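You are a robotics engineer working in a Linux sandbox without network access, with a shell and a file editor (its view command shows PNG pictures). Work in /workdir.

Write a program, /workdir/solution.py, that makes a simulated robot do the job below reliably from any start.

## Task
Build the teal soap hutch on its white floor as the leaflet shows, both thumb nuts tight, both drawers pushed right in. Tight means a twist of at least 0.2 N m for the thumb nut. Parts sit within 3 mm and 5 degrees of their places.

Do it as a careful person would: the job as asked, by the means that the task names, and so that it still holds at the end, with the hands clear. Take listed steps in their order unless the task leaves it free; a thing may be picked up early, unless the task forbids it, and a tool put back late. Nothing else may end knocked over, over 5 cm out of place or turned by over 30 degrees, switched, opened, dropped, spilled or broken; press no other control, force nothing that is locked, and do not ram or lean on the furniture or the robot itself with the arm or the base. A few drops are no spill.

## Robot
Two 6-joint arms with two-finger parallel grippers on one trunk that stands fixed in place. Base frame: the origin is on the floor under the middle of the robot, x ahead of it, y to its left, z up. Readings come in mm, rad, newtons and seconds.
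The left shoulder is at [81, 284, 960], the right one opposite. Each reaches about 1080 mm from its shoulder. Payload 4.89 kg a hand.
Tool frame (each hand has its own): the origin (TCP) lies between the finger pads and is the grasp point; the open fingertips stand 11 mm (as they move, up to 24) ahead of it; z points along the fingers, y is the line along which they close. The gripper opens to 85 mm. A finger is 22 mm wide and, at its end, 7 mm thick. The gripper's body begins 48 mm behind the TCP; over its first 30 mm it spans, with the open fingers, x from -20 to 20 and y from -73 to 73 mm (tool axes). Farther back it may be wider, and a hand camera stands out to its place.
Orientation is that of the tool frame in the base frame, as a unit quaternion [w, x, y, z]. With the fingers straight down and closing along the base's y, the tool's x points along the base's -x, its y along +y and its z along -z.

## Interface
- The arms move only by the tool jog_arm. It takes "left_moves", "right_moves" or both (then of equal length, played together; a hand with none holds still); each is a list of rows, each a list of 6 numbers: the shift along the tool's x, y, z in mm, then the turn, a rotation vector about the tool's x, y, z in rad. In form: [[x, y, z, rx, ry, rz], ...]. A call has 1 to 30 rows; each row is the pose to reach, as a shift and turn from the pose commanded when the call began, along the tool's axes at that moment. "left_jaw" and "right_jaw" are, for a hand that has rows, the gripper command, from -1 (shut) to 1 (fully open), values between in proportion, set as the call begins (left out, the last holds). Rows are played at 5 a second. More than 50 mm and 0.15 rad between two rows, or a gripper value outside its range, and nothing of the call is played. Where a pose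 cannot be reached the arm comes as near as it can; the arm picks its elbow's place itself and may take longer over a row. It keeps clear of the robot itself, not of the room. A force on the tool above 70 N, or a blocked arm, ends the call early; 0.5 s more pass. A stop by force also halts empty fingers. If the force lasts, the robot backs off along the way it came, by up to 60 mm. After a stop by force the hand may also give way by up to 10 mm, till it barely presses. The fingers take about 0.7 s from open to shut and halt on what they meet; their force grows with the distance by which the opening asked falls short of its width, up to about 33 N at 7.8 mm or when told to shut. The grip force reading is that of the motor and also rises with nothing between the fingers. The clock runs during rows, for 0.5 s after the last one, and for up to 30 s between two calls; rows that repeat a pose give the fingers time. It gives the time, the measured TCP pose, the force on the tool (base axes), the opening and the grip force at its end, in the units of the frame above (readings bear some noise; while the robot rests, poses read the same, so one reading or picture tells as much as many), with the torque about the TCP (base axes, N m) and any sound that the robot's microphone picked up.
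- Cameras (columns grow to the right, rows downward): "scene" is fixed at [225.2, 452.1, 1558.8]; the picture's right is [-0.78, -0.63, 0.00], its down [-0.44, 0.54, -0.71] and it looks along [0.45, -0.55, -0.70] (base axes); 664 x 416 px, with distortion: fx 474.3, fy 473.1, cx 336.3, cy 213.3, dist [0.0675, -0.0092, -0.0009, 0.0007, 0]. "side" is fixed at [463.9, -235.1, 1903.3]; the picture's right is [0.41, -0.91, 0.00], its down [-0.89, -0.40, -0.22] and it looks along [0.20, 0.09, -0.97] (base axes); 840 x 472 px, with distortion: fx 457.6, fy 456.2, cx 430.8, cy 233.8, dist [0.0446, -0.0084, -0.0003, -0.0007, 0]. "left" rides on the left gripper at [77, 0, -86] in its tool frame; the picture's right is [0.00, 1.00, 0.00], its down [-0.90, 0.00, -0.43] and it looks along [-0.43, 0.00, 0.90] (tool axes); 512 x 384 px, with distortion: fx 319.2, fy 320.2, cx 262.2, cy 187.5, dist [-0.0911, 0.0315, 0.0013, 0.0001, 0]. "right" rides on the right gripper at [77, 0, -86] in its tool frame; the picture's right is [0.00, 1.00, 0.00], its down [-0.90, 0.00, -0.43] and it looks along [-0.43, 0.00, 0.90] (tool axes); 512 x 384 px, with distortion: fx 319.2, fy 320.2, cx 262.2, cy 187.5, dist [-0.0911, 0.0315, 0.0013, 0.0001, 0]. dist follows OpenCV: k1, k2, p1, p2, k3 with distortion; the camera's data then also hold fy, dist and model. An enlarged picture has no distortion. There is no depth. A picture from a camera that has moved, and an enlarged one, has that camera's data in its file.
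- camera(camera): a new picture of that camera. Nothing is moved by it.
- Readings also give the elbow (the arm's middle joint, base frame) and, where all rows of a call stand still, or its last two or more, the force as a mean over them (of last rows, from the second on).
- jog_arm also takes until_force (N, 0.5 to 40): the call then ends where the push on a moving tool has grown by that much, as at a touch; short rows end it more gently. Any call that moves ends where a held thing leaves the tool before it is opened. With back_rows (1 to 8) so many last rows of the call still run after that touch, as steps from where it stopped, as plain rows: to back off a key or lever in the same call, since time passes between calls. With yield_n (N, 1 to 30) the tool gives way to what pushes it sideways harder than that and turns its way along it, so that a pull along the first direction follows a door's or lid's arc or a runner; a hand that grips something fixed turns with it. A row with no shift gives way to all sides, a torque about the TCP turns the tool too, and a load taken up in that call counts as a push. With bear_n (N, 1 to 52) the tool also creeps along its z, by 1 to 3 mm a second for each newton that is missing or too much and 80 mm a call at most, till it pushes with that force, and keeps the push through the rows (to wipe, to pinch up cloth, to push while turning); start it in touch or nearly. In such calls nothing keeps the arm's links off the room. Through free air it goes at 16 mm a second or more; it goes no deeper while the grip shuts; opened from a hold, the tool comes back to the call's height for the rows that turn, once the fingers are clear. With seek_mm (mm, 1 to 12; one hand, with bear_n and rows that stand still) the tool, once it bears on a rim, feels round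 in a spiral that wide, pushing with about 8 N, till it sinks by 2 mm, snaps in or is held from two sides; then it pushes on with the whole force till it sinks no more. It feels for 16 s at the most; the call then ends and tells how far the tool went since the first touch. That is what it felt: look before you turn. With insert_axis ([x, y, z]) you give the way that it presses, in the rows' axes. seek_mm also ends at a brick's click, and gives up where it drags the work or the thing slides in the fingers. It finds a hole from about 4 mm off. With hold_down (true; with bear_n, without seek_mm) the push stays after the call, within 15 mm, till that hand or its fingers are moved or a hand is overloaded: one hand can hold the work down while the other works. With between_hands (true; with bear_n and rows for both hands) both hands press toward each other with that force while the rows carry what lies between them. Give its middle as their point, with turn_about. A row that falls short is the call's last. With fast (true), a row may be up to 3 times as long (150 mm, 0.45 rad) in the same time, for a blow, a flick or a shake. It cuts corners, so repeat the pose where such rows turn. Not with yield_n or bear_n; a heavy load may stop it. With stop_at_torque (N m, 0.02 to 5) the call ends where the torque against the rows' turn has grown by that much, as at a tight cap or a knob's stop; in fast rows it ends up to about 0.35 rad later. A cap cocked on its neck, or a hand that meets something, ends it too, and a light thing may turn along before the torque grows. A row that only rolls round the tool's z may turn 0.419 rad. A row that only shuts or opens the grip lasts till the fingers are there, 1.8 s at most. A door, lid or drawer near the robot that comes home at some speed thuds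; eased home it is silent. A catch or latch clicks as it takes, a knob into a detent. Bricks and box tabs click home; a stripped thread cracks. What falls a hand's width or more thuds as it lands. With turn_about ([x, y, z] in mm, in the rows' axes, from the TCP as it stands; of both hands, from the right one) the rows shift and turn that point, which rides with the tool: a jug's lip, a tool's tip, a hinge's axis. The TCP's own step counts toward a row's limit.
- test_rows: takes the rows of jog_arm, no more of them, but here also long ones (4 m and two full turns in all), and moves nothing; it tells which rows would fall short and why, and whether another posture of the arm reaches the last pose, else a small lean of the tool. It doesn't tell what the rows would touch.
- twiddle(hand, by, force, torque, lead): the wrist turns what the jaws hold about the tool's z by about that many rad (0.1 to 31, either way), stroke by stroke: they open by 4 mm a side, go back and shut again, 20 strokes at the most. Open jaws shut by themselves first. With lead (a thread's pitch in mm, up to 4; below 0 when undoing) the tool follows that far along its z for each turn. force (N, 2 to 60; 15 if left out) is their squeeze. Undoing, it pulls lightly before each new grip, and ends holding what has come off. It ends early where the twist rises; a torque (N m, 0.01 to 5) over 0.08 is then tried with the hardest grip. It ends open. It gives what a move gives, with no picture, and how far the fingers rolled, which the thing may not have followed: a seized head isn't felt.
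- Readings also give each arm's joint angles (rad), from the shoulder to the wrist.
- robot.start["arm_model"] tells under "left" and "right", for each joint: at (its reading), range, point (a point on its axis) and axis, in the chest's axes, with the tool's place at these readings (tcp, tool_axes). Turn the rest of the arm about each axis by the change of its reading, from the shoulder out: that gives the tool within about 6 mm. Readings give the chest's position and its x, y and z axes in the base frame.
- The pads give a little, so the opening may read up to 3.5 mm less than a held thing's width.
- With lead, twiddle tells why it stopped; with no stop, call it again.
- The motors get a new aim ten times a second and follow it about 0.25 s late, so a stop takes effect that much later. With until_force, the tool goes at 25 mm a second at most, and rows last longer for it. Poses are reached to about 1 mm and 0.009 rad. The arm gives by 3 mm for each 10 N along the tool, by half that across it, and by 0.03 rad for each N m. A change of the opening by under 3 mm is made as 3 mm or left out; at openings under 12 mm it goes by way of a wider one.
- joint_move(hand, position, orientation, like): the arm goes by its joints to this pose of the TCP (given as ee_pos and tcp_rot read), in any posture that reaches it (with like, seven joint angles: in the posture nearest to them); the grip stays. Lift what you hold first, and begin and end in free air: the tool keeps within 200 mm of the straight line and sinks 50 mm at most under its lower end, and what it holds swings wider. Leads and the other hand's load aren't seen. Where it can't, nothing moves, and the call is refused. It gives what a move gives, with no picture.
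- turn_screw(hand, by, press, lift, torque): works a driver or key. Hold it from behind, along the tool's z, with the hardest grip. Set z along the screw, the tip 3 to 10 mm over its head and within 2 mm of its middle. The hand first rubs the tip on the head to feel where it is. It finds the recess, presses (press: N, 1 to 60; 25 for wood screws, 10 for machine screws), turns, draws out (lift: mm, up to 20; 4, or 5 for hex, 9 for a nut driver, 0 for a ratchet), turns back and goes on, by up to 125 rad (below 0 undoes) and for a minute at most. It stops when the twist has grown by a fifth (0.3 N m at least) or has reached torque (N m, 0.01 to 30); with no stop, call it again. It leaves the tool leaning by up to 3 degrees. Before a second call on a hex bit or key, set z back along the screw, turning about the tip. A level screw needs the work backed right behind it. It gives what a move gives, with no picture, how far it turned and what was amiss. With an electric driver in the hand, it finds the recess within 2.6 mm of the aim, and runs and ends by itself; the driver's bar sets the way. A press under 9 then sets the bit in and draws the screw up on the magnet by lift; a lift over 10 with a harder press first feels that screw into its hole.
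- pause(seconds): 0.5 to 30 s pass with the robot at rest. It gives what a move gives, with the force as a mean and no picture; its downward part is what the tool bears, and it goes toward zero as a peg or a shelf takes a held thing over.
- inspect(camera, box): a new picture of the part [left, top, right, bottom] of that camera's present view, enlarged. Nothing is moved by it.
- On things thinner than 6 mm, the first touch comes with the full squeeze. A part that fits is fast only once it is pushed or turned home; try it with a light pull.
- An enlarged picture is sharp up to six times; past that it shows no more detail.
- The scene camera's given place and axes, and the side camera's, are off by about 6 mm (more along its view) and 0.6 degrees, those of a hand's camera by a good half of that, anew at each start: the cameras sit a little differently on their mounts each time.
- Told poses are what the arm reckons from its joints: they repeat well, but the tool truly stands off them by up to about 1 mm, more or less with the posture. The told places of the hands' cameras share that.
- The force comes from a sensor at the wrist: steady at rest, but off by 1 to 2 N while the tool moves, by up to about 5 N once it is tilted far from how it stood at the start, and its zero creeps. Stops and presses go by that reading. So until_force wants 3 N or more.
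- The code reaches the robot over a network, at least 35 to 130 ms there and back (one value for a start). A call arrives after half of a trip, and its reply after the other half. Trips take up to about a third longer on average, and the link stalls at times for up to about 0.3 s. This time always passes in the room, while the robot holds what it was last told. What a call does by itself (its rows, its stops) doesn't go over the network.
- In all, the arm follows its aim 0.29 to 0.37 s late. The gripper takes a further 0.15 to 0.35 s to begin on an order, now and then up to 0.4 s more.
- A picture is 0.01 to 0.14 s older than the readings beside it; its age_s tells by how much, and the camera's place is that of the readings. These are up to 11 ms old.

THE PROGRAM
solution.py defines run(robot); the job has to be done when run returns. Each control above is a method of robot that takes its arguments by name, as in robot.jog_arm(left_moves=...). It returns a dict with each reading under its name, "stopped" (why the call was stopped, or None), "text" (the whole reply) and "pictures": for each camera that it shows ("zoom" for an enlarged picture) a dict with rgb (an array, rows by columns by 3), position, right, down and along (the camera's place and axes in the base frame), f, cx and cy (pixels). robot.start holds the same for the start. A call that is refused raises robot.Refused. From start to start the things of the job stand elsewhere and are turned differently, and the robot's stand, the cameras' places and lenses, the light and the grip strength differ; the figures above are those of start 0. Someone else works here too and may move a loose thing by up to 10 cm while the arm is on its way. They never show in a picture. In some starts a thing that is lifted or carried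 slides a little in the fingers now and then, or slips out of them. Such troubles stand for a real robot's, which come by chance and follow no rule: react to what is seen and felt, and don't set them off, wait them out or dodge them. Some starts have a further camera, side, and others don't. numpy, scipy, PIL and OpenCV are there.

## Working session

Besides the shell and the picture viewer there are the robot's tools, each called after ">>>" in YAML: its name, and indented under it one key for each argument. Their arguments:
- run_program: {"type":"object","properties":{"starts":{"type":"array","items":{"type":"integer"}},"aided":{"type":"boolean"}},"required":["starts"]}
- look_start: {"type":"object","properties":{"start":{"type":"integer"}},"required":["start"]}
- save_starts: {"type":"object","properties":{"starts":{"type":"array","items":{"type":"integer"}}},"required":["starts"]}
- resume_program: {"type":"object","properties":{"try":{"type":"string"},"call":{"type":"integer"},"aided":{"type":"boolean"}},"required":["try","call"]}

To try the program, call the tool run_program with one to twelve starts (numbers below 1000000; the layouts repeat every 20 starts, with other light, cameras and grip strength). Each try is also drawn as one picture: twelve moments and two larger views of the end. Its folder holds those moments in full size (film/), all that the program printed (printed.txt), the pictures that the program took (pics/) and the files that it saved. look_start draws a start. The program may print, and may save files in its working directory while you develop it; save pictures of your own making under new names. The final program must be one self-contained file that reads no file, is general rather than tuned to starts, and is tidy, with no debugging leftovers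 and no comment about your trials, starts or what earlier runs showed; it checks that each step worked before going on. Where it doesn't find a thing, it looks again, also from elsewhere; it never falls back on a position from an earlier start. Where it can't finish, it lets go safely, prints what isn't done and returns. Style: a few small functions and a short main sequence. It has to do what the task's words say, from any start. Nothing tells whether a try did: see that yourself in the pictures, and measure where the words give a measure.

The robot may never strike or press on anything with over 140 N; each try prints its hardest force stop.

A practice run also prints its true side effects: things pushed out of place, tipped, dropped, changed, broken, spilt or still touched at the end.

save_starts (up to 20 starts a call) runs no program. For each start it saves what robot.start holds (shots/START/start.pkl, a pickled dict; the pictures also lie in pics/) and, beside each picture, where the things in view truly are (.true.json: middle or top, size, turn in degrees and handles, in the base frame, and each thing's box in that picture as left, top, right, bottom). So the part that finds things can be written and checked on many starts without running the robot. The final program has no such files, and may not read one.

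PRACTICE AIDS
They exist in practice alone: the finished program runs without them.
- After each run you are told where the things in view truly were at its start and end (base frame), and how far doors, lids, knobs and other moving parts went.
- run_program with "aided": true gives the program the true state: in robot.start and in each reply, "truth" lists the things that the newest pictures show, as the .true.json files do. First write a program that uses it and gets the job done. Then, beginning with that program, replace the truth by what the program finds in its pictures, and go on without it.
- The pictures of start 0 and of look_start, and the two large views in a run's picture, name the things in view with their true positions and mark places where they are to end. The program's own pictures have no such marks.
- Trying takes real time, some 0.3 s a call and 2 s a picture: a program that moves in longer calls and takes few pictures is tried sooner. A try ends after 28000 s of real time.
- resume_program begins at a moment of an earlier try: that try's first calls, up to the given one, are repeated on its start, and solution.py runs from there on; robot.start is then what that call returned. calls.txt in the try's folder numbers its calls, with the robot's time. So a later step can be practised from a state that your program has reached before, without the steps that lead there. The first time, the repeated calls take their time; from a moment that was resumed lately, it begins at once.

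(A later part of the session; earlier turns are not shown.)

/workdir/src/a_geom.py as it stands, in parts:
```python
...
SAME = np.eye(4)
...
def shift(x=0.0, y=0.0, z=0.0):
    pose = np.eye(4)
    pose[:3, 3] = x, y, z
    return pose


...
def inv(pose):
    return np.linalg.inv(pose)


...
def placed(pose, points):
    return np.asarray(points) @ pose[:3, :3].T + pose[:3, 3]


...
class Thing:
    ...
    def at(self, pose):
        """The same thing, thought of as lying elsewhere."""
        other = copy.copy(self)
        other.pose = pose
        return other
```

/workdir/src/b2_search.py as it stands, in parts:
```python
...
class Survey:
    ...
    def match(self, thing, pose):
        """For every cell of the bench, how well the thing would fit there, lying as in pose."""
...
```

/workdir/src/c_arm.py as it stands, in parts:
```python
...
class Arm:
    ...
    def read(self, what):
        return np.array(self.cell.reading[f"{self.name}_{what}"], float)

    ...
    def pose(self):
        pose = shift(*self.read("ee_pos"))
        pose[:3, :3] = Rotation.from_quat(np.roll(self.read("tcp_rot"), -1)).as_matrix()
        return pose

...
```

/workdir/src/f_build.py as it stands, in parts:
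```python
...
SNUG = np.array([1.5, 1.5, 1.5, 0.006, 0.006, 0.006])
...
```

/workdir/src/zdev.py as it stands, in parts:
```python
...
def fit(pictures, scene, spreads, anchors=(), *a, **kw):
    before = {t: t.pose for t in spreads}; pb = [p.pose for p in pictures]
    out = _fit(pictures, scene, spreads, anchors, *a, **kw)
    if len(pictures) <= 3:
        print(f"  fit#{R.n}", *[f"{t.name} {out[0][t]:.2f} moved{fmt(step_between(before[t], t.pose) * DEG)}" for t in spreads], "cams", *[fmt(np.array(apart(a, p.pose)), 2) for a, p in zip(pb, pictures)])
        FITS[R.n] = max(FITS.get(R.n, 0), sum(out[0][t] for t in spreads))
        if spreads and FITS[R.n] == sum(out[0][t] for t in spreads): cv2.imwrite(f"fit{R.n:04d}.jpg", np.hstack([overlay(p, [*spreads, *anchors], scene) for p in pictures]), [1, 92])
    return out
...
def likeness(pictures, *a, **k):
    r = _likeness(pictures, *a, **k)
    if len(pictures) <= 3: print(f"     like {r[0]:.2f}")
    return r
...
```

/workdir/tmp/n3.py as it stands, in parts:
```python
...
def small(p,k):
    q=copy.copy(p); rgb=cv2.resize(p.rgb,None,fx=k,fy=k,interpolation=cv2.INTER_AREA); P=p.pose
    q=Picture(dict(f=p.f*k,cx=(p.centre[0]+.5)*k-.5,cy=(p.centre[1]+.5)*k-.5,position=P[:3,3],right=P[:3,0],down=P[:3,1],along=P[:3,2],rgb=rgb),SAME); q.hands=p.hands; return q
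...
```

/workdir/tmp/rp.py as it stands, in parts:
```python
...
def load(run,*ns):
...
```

```bash
cd /workdir/tmp; cat > n4.py <<'E'
exec(open('n3.py').read().split('cases=[]')[0])
cases=[]
for f in sorted(glob.glob('../runs/02[34]_*/printed.txt')):
    for l in open(f):
        m=re.match(r'  fit#(\d+) cams (.*)',l)
        if m: k=m[2].count('[')
        m=re.match(r'  meas#(\d+) thumb nut held',l)
        if m: cases.append((f.split('/')[2],int(m[1]),k))
for run,n,cnt in cases[int(sys.argv[1])::2]:
    ns=[x for x in sorted(int(f[-8:-4]) for f in glob.glob(f'/workdir/runs/{run}/snap*')) if x<=n][-cnt:]
    pics,th,h=load(run,*ns); nt=max([t for t in th if t.name=='thumb nut' and t not in h],key=lambda t:t.pose[2,3])
    tool=min([P for _,P in pics[0].tools],key=lambda P:np.linalg.norm(P[:3,3]-nt.pose[:3,3])); ac=np.abs((inv(nt.pose)@tool)[:3,1]); slid=np.r_[5-3.5*ac,.005+.06*ac]
    T=pickle.load(open(f'../runs/{run}/snap{n:04d}.pkl','rb'))['truth']; tr=min([q['centre'] for q in T if q['name']=='thumb nut'],key=lambda c:np.linalg.norm(c-nt.pose[:3,3]))
    ck=[t for t in h if 'cheek' in t.name]; e0=np.mean([placed(t.pose,t.corners.mean(0))-q['centre'] for t in ck for q in T if q['name']==t.name],0)
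    o=f'{run[-2:]} {n} x{cnt}'
    for k in (1,.45):
        P=[small(p,k) for p in pics]; fit(P,th,{},h,wobble=(2,.003)); r=[]
        for d,sp in ((SAME,SNUG),(shift(z=-3),slid),(shift(*tool[:3,0]*4),slid),(shift(*tool[:3,0]*-4),slid)):
            s,Q=likeness(P,nt.at(d@nt.pose),[t for t in th if t is not nt],sp,ck,wobble=(.7,.001)); r.append((s,*(placed(Q,[0,0,8.4])-tr-e0),np.degrees(np.arccos(Q[2,2]))))
        r=np.array(r); b=r[r[:,0].argmax()]; o+=f' | {r[0,0]:.2f} {r[0,1:]} best {b[0]:.2f} {b[1:]} sd {r[:,1:4].std(0).max():.1f}'
    print(o,flush=True)
E
for i in 0 1; do OMP_NUM_THREADS=1 python n4.py $i > o$i.txt 2>&1 & done; wait; sort o0.txt o1.txt
```

```text
44 296 x2 | 0.60 [ 0.3  0.5 -0.2  0.1] best 0.66 [0.5 0.7 0.1 6.1] sd 0.1 | 0.62 [-0.   0.1  0.3  0.1] best 0.76 [0.  0.3 0.5 4.1] sd 0.1
44 301 x3 | 0.57 [0.9 0.3 0.3 0. ] best 0.71 [0.7 0.6 0.3 5.8] sd 0.1 | 0.76 [0.4 0.2 0.8 0. ] best 0.77 [0.3 0.3 0.6 3.6] sd 0.1
44 306 x2 | 0.61 [ 0.8 -0.4  1.   0.3] best 0.71 [ 0.7 -0.5  0.8  2. ] sd 0.1 | 0.77 [ 0.3 -0.7  0.9  0.3] best 0.78 [ 0.2 -0.9  0.9  1.1] sd 0.1
47 302 x2 | 0.46 [ 0.7 -0.6 -1.6  0.1] best 0.60 [ 0.5 -0.9  0.1  0.7] sd 2.2 | 0.73 [ 0.9 -0.8 -0.   0.1] best 0.76 [ 0.3 -0.6  0.6  2.4] sd 2.6
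47 307 x3 | 0.37 [ 4.4  0.6 -6.4  0.5] best 0.64 [ 0.3 -0.2 -0.3  1.3] sd 3.0 | 0.52 [ 4.   0.8 -5.3  0.5] best 0.75 [0.1 0.2 0.1 2.1] sd 2.4
47 312 x2 | 0.36 [ 2.5  0.4 -4.2  0.5] best 0.52 [0.1 0.2 0.1 1.4] sd 1.9 | 0.42 [ 2.6  1.  -4.5  0.5] best 0.66 [-0.3  0.2  0.4  1.9] sd 2.1
47 317 x2 | 0.58 [ 0.6 -0.8 -0.4  0.1] best 0.60 [ 0.7 -0.8 -0.5  0.6] sd 0.1 | 0.73 [ 0.1 -0.5  0.5  0.2] best 0.73 [ 0.1 -0.5  0.5  0.2] sd 0.1
47 323 x3 | 0.64 [0.2 0.6 0.  0.2] best 0.71 [ 0.6  0.2 -0.5  3.5] sd 0.2 | 0.74 [0.1 0.3 0.4 0.1] best 0.76 [-0.4  0.8  0.5  2.7] sd 0.2
47 328 x2 | 0.58 [0.3 0.7 0.9 0.5] best 0.68 [0.8 0.2 0.  4.2] sd 0.4 | 0.77 [-0.1  0.8  1.3  0.4] best 0.77 [-0.1  0.8  1.3  0.4] sd 0.1
52 314 x2 | 0.58 [ 0.8 -0.3 -0.8  0.2] best 0.61 [ 0.9 -0.1 -0.8  2.3] sd 1.0 | 0.63 [-0.3 -2.3  0.2  0.1] best 0.70 [ 1.2  0.  -0.5  1.1] sd 1.2
52 315 x2 | 0.68 [ 0.8 -0.5 -0.1  0.3] best 0.68 [ 0.8 -0.5 -0.1  0.3] sd 1.1 | 0.62 [-0.2 -1.9  0.7  0.3] best 0.72 [ 1.2  0.1 -0.2  0.7] sd 1.0
52 319 x3 | 0.59 [1.6 0.8 0.7 0.3] best 0.61 [1.7 0.8 0.7 1.7] sd 0.1 | 0.81 [1.6 0.9 1.1 0.2] best 0.81 [1.6 0.9 1.1 0.2] sd 0.1
52 320 x3 | 0.62 [ 2.3 -0.4  0.2  0.1] best 0.64 [ 2.2 -0.3  0.1  1.5] sd 0.1 | 0.80 [ 2.2 -0.6  0.4  0.1] best 0.80 [ 2.2 -0.6  0.4  0.1] sd 0.2
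52 324 x2 | 0.45 [1.3 0.7 0.4 0.1] best 0.58 [ 1.3  0.8 -0.   3.6] sd 0.2 | 0.76 [1.1 0.2 0.4 0.1] best 0.76 [1.1 0.2 0.4 0.1] sd 0.0
52 325 x2 | 0.53 [1.5 0.6 0.4 0.2] best 0.59 [1.7 0.7 0.1 2.8] sd 0.1 | 0.78 [1.6 0.4 0.4 0.1] best 0.78 [1.6 0.4 0.4 0.1] sd 0.1
52 383 x2 | 0.70 [-0.7 -1.4 -0.6  0.2] best 0.70 [-0.7 -1.4 -0.6  0.2] sd 0.6 | 0.74 [-0.5 -0.9 -0.7  0.2] best 0.74 [ 0.1  0.1 -1.2  0.6] sd 0.7
52 388 x3 | 0.68 [-0.5 -1.  -0.6  0.2] best 0.68 [-0.5 -0.8 -0.5  2. ] sd 0.1 | 0.79 [-0.7 -1.2 -0.6  0.2] best 0.80 [-0.6 -0.8 -0.7  0.5] sd 0.1
52 393 x2 | 0.69 [-0.8 -1.  -0.   0.3] best 0.69 [-0.8 -1.  -0.   0.3] sd 0.4 | 0.74 [-1.  -1.  -0.3  0.2] best 0.75 [-0.9 -1.  -0.4  0.2] sd 0.1
52 398 x2 | 0.68 [-0.3 -0.2 -1.3  0.2] best 0.68 [-0.3 -0.2 -1.3  0.2] sd 0.0 | 0.79 [ 0.3 -0.1 -0.9  0.2] best 0.79 [ 0.3 -0.1 -0.9  0.2] sd 0.1
52 403 x3 | 0.65 [-0.4 -0.3 -0.7  0.2] best 0.65 [-0.4 -0.3 -0.7  0.2] sd 0.1 | 0.77 [-0.3 -0.5 -0.6  0.2] best 0.77 [-0.3 -0.5 -0.6  0.2] sd 0.1
52 408 x2 | 0.59 [-0.6 -0.7 -0.6  0.3] best 0.65 [-0.6 -0.6 -0.6  2.4] sd 0.1 | 0.76 [-0.5 -0.9 -0.6  0.3] best 0.76 [-0.5 -0.8 -0.6  0.3] sd 0.0
52 438 x2 | 0.65 [-0.  -0.4 -0.7  0.3] best 0.68 [ 0.  -0.3 -0.7  1.8] sd 0.1 | 0.73 [-0.3 -0.2 -0.9  0.2] best 0.76 [-0.2  0.1 -1.   0.7] sd 0.1
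52 443 x3 | 0.69 [-0.2  0.  -0.9  0.3] best 0.69 [-0.3  0.2 -1.   1.2] sd 0.2 | 0.80 [-0.2 -0.1 -0.8  0.3] best 0.80 [-0.2  0.  -0.9  0.4] sd 0.1
52 448 x2 | 0.57 [-0.8 -0.  -0.1  0.4] best 0.67 [-0.8  0.2 -0.1  2.1] sd 0.1 | 0.76 [-0.9  0.1 -0.   0.3] best 0.76 [-0.9  0.1 -0.   0.3] sd 0.0
56 285 x2 | 0.54 [-0.3 -1.5 -0.   0.2] best 0.65 [ 0.2  0.8 -0.9  2.9] sd 1.0 | 0.70 [ 0.5  0.5 -0.8  0.2] best 0.73 [ 0.6  0.9 -0.9  1.8] sd 0.2
56 290 x3 | 0.58 [0.5 0.4 0.4 0.1] best 0.61 [0.6 0.3 0.5 0.2] sd 0.1 | 0.79 [0.6 0.3 0.5 0.1] best 0.79 [0.7 0.2 0.7 1.1] sd 0.1
56 295 x2 | 0.54 [-0.1  0.5  0.8  0.3] best 0.60 [-0.3  0.4  0.4  3. ] sd 0.1 | 0.81 [-0.4  0.   0.8  0.3] best 0.81 [-0.3  0.1  0.8  1.2] sd 0.0
56 312 x2 | 0.30 [  41.5 -103.9   15.1    0.3] best 0.37 [  41.1 -100.3    9.     8.1] sd 3.0 | 0.32 [  43.4 -103.5   14.5    0.3] best 0.41 [ 43.5 -99.5   8.2   1.8] sd 3.4
56 317 x3 | 0.24 [  40.2 -105.5   13.5    0.3] best 0.37 [  43.3 -104.5    4.8    0.9] sd 3.6 | 0.32 [  39.5 -104.2   10.     0.3] best 0.49 [ 41.  -97.7   5.8   4.7] sd 2.7
56 322 x3 | 0.39 [ 39.7 -99.3   6.9   0.4] best 0.43 [ 37.3 -97.6   9.7   2.1] sd 2.1 | 0.43 [  39.6 -100.4    7.     0.4] best 0.54 [ 39.6 -98.1   9.6   1.3] sd 1.1
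56 327 x3 | 0.40 [ 37.2 -97.2   8.1   0.5] best 0.40 [ 37.4 -96.7   8.3   2.2] sd 0.3 | 0.49 [ 37.7 -94.8   8.9   0.5] best 0.50 [ 37.9 -93.9   9.1   0.2] sd 0.6
56 332 x2 | 0.38 [ 39.  -94.4   5.3   0.6] best 0.46 [ 40.3 -98.9   5.3   1.1] sd 1.8 | 0.26 [ 40.6 -94.9   6.5   0.5] best 0.53 [ 39.2 -99.6   4.    6.2] sd 3.0
56 337 x2 | 0.48 [ 43.6 -96.7   6.1   0.2] best 0.49 [ 43.7 -94.9   5.4   2.5] sd 1.0 | 0.62 [ 43.8 -96.7   5.8   0.3] best 0.62 [ 43.8 -96.7   5.8   0.3] sd 3.1
56 342 x3 | 0.37 [ 45.  -94.5   6.7   0.1] best 0.39 [ 40.5 -99.3   6.8   1.9] sd 2.7 | 0.47 [ 43.4 -95.5   6.6   0.1] best 0.56 [ 43.4 -96.1   7.2   0.5] sd 1.0
56 347 x3 | 0.39 [  40.1 -100.     4.8    0.1] best 0.46 [  40.9 -100.6    4.5    1.7] sd 0.3 | 0.46 [ 41.9 -98.1   5.2   0.2] best 0.47 [ 42.4 -96.7   5.4   1.6] sd 0.5
56 352 x2 | 0.37 [ 38.6 -99.9   2.8   0. ] best 0.47 [  41.1 -102.4    1.3    9.7] sd 1.6 | 0.36 [ 39.2 -99.4   5.1   0.1] best 0.46 [ 43.5 -95.4   2.4   0.6] sd 2.8
56 357 x2 | 0.39 [  44.9 -101.     4.2    0.4] best 0.49 [ 43.8 -94.7   6.    1.1] sd 5.6 | 0.65 [  45.1 -100.7    3.7    0.4] best 0.65 [  45.1 -100.7    3.7    0.4] sd 2.0
56 362 x3 | 0.41 [ 40.3 -97.8   6.2   0.5] best 0.41 [ 40.3 -97.8   6.2   0.5] sd 2.5 | 0.36 [ 43.7 -97.2   6.5   0.5] best 0.61 [ 45.2 -95.9   8.    2.7] sd 1.3
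56 367 x3 | 0.43 [ 41.8 -99.2   6.2   0.3] best 0.44 [ 41.9 -99.5   5.8   1.4] sd 0.2 | 0.53 [ 41.3 -98.6   7.5   0.3] best 0.54 [ 41.4 -98.5   7.5   0.9] sd 0.7
56 372 x2 | 0.34 [  41.4 -101.     9.5    0.5] best 0.34 [  41.4 -101.     9.5    0.5] sd 5.1 | 0.29 [ 39.5 -99.2   5.9   0.5] best 0.38 [  39.5 -101.2    1.8    2.3] sd 6.3
56 377 x2 | 0.51 [ 42.6 -98.6   5.2   0.3] best 0.51 [ 42.5 -97.1   5.1   1.9] sd 2.4 | 0.38 [ 37.2 -99.1   7.7   0.3] best 0.64 [ 42.5 -88.5   8.9   1.1] sd 4.3
56 382 x3 | 0.26 [ 44.6 -91.8   3.6   0.3] best 0.48 [ 41.7 -99.8   4.4   0.2] sd 6.1 | 0.50 [ 44.4 -95.4   6.9   0.3] best 0.52 [ 44.1 -96.9   5.9   0.5] sd 1.2
56 387 x3 | 0.35 [ 41.1 -99.7   5.8   0.2] best 0.38 [ 44.6 -91.8   7.5   1.9] sd 3.5 | 0.50 [ 40.6 -99.    7.6   0.2] best 0.54 [ 41.  -98.5   7.6   1.9] sd 0.3
56 392 x3 | 0.39 [ 37.5 -97.7   9.4   0.1] best 0.40 [ 37.5 -97.8   9.5   0.6] sd 0.2 | 0.46 [ 38.7 -98.8   8.2   0.1] best 0.51 [ 38.9 -98.7   7.9   0.9] sd 0.4
56 397 x2 | 0.53 [ 40.8 -98.6   6.4   0.1] best 0.58 [ 40.4 -99.5   5.9   0.5] sd 0.3 | 0.31 [ 40.7 -94.8   8.9   0.1] best 0.33 [ 40.8 -94.9   8.6   0.5] sd 1.0
56 402 x2 | 0.57 [  43.2 -101.1    8.5    0.3] best 0.57 [  43.2 -101.1    8.5    0.3] sd 1.8 | 0.60 [  42.9 -101.2    8.3    0.3] best 0.65 [  42.9 -101.8    8.3    1.5] sd 0.3
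56 407 x3 | 0.42 [  41.6 -101.1    8.8    0.3] best 0.44 [  42.3 -102.1    9.3    3.8] sd 0.4 | 0.55 [  42.2 -101.1    8.5    0.3] best 0.58 [  42.4 -101.3    8.4    1.2] sd 0.1
56 412 x2 | 0.48 [  42.3 -102.4    5.9    0.3] best 0.51 [  42.4 -102.5    3.9    7.3] sd 2.4 | 0.51 [  45.5 -102.2    7.2    0.3] best 0.51 [  45.5 -102.2    7.2    0.3] sd 1.1
56 417 x2 | 0.55 [ 44.3 -98.2   5.5   0.4] best 0.55 [ 44.3 -98.2   5.5   0.4] sd 1.3 | 0.64 [ 44.7 -98.1   5.6   0.4] best 0.64 [ 44.7 -98.1   5.6   0.4] sd 1.1
56 422 x3 | 0.40 [ 39.3 -97.1   8.1   0.5] best 0.40 [ 39.3 -97.1   8.1   0.5] sd 2.8 | 0.45 [ 42.6 -96.4   7.6   0.5] best 0.68 [ 45.1 -96.3   7.5   2.3] sd 1.0
56 427 x3 | 0.37 [ 42.9 -93.2   7.7   0.5] best 0.41 [ 43.6 -93.4   7.7   2.1] sd 0.8 | 0.57 [ 44.5 -95.    6.5   0.5] best 0.60 [ 44.3 -96.1   6.3   3.6] sd 0.6
56 432 x2 | 0.45 [ 44.5 -94.4   4.4   0.2] best 0.45 [ 44.5 -94.4   4.4   0.2] sd 3.4 | 0.37 [ 44.4 -92.7   3.7   0.2] best 0.45 [ 43.7 -99.6   5.2   0.2] sd 3.2
56 439 x2 | 0.58 [  40.8 -101.3    6.8    0.4] best 0.62 [  40.9 -101.2    6.7    2.4] sd 0.1 | 0.53 [  40.3 -101.6    6.3    0.3] best 0.53 [  40.3 -101.6    6.3    0.3] sd 1.3
56 444 x3 | 0.41 [  36.9 -100.4    8.4    0. ] best 0.45 [  38.1 -101.1    7.8    3.8] sd 0.6 | 0.49 [  39.3 -100.7    7.4    0.1] best 0.50 [  40.6 -101.3    8.3    0.3] sd 0.5
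56 449 x2 | 0.39 [  38.1 -102.     4.2    0.1] best 0.39 [  38.1 -102.     4.2    0.1] sd 1.6 | 0.31 [  39.2 -101.6    4.6    0.1] best 0.32 [  37.1 -107.4    4.4    0.3] sd 2.5
56 454 x2 | 0.45 [ 42.7 -99.    6.7   0.1] best 0.51 [ 43.  -95.    6.    1.4] sd 1.7 | 0.62 [ 43.5 -97.9   7.2   0.1] best 0.65 [ 42.7 -93.1   7.    1.6] sd 2.0
56 459 x3 | 0.52 [ 45.5 -97.1   5.4   0.1] best 0.52 [ 45.5 -97.1   5.4   0.1] sd 0.3 | 0.61 [ 44.9 -97.3   4.7   0.1] best 0.61 [ 44.9 -97.3   4.7   0.1] sd 0.7
56 464 x3 | 0.35 [  39.1 -100.3    5.2    0.1] best 0.47 [  40.8 -100.7    6.8    0.7] sd 0.9 | 0.54 [ 43.1 -98.    6.    0.2] best 0.54 [ 43.7 -96.9   6.1   2. ] sd 1.1
56 469 x3 | 0.44 [ 39.7 -94.9   8.    0.3] best 0.44 [ 40.8 -95.5   7.6   0.6] sd 2.0 | 0.52 [ 41.9 -96.    8.    0.3] best 0.68 [ 44.  -96.4   7.5   2.3] sd 0.9
56 474 x2 | 0.54 [ 42.3 -95.8   7.5   0.2] best 0.54 [ 42.3 -95.8   7.5   0.2] sd 1.0 | 0.56 [ 41.  -95.1   8.9   0.3] best 0.56 [ 41.  -95.1   8.9   0.3] sd 1.4
56 479 x2 | 0.67 [ 40.3 -99.9   6.5   0.3] best 0.68 [  40.3 -100.     6.7    0.2] sd 0.1 | 0.71 [  43.9 -101.7    7.2    0.3] best 0.72 [  43.6 -102.5    7.8    0.6] sd 0.3
56 484 x3 | 0.34 [ 38.1 -99.6   5.8   0.4] best 0.43 [  40.4 -100.     5.6    0.4] sd 4.2 | 0.52 [ 38.4 -95.6   7.2   0.3] best 0.54 [ 40.4 -95.    7.2   0.8] sd 0.9
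56 489 x2 | 0.29 [ 37.6 -98.9   7.5   0.3] best 0.31 [  35.5 -106.3    3.     4.4] sd 8.0 | 0.29 [ 38.1 -98.8   5.    0.3] best 0.50 [ 40.7 -87.   18.2   2.6] sd 7.0
56 494 x2 | 0.19 [ 38.1 -98.8  -0.9   0.3] best 0.53 [ 43.2 -92.3   6.7   1. ] sd 5.6 | 0.25 [ 38.6 -98.4  -0.6   0.3] best 0.68 [ 44.6 -93.1   6.7   1.9] sd 3.2
56 499 x3 | 0.13 [  39.2 -100.6   -4.2    0.3] best 0.44 [ 42.6 -92.6   6.8   2.4] sd 5.7 | 0.23 [  38.2 -100.    -4.4    0.4] best 0.61 [ 43.8 -92.    8.7   2.4] sd 5.9
56 504 x2 | 0.16 [ 36.8 -99.1  -1.3   0.3] best 0.24 [ 37.7 -96.2   4.6   1. ] sd 6.2 | 0.16 [  37.7 -100.5   -2.8    0.3] best 0.58 [  41.1 -101.1    7.9    0.5] sd 4.2
58 299 x2 | 0.66 [-0.8  0.2 -0.6  0.1] best 0.66 [-0.8  0.2 -0.6  0.1] sd 0.0 | 0.75 [-0.5  1.1 -0.7  0.2] best 0.75 [-0.5  1.1 -0.7  0.2] sd 0.2
58 304 x3 | 0.70 [-0.3  0.4  1.2  0.2] best 0.71 [-0.4  0.5  1.1  1.3] sd 0.1 | 0.80 [-0.3  0.5  1.1  0.1] best 0.80 [-0.3  0.5  1.1  0.1] sd 0.0
58 309 x2 | 0.59 [-0.5  0.   1.   0.3] best 0.64 [-0.7  0.3  0.6  3.2] sd 0.2 | 0.79 [-0.7 -0.5  1.   0.3] best 0.79 [-0.7 -0.5  1.   0.3] sd 0.1
```

```bash
cd /workdir; ls; wc -l src/*; ls runs 2>/dev/null | tail -20; cat build.py
```

```text
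build.py
pics
runs
shots
solution.py
src
start0
tmp
  241 src/a2_parts.py
  169 src/a_geom.py
  106 src/b2_search.py
  219 src/b_see.py
  239 src/c_arm.py
  125 src/d_plan.py
  161 src/e_find.py
  292 src/f_build.py
  129 src/zdev.py
 1681 total
021_start25
021_start32
021_start38
022_start20
022_start21
022_start27
022_start29
022_start32
022_start36
022_start38
022_start42
023_start43
023_start44
023_start45
023_start47
023_start48
023_start52
023_start56
023_start58
024_start52
#!/usr/bin/env python
# build.py final | dev [upto] [run_dir k] [extra.py]
import sys,glob,json,pickle,base64
fs=sorted([f for f in glob.glob('/workdir/src/*.py') if 'zdev' not in f],key=lambda f:f.replace('_','0'))
s=''.join(open(f).read() for f in fs)
if sys.argv[1]=='dev':
    a=[x for x in sys.argv[2:] if not x.endswith('.py')]; upto=int(a[0]) if a else 14; st=''
    if len(a)>1:
        st=json.load(open(glob.glob(f'/workdir/runs/{a[1]}/**/state{a[2]}.json',recursive=True)[0])); print('resume at call',pickle.loads(base64.b64decode(st))['n'])
    s+=f'\nSTATE={st!r}\nUPTO={upto}\nPAD=45\n'+open('/workdir/src/zdev.py').read()
    for x in sys.argv[2:]:
        if x.endswith('.py'): s+='\n'+open(x).read()
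compile(s,'solution.py','exec'); open('/workdir/solution.py','w').write(s); print(len(s.splitlines()),'lines')
```

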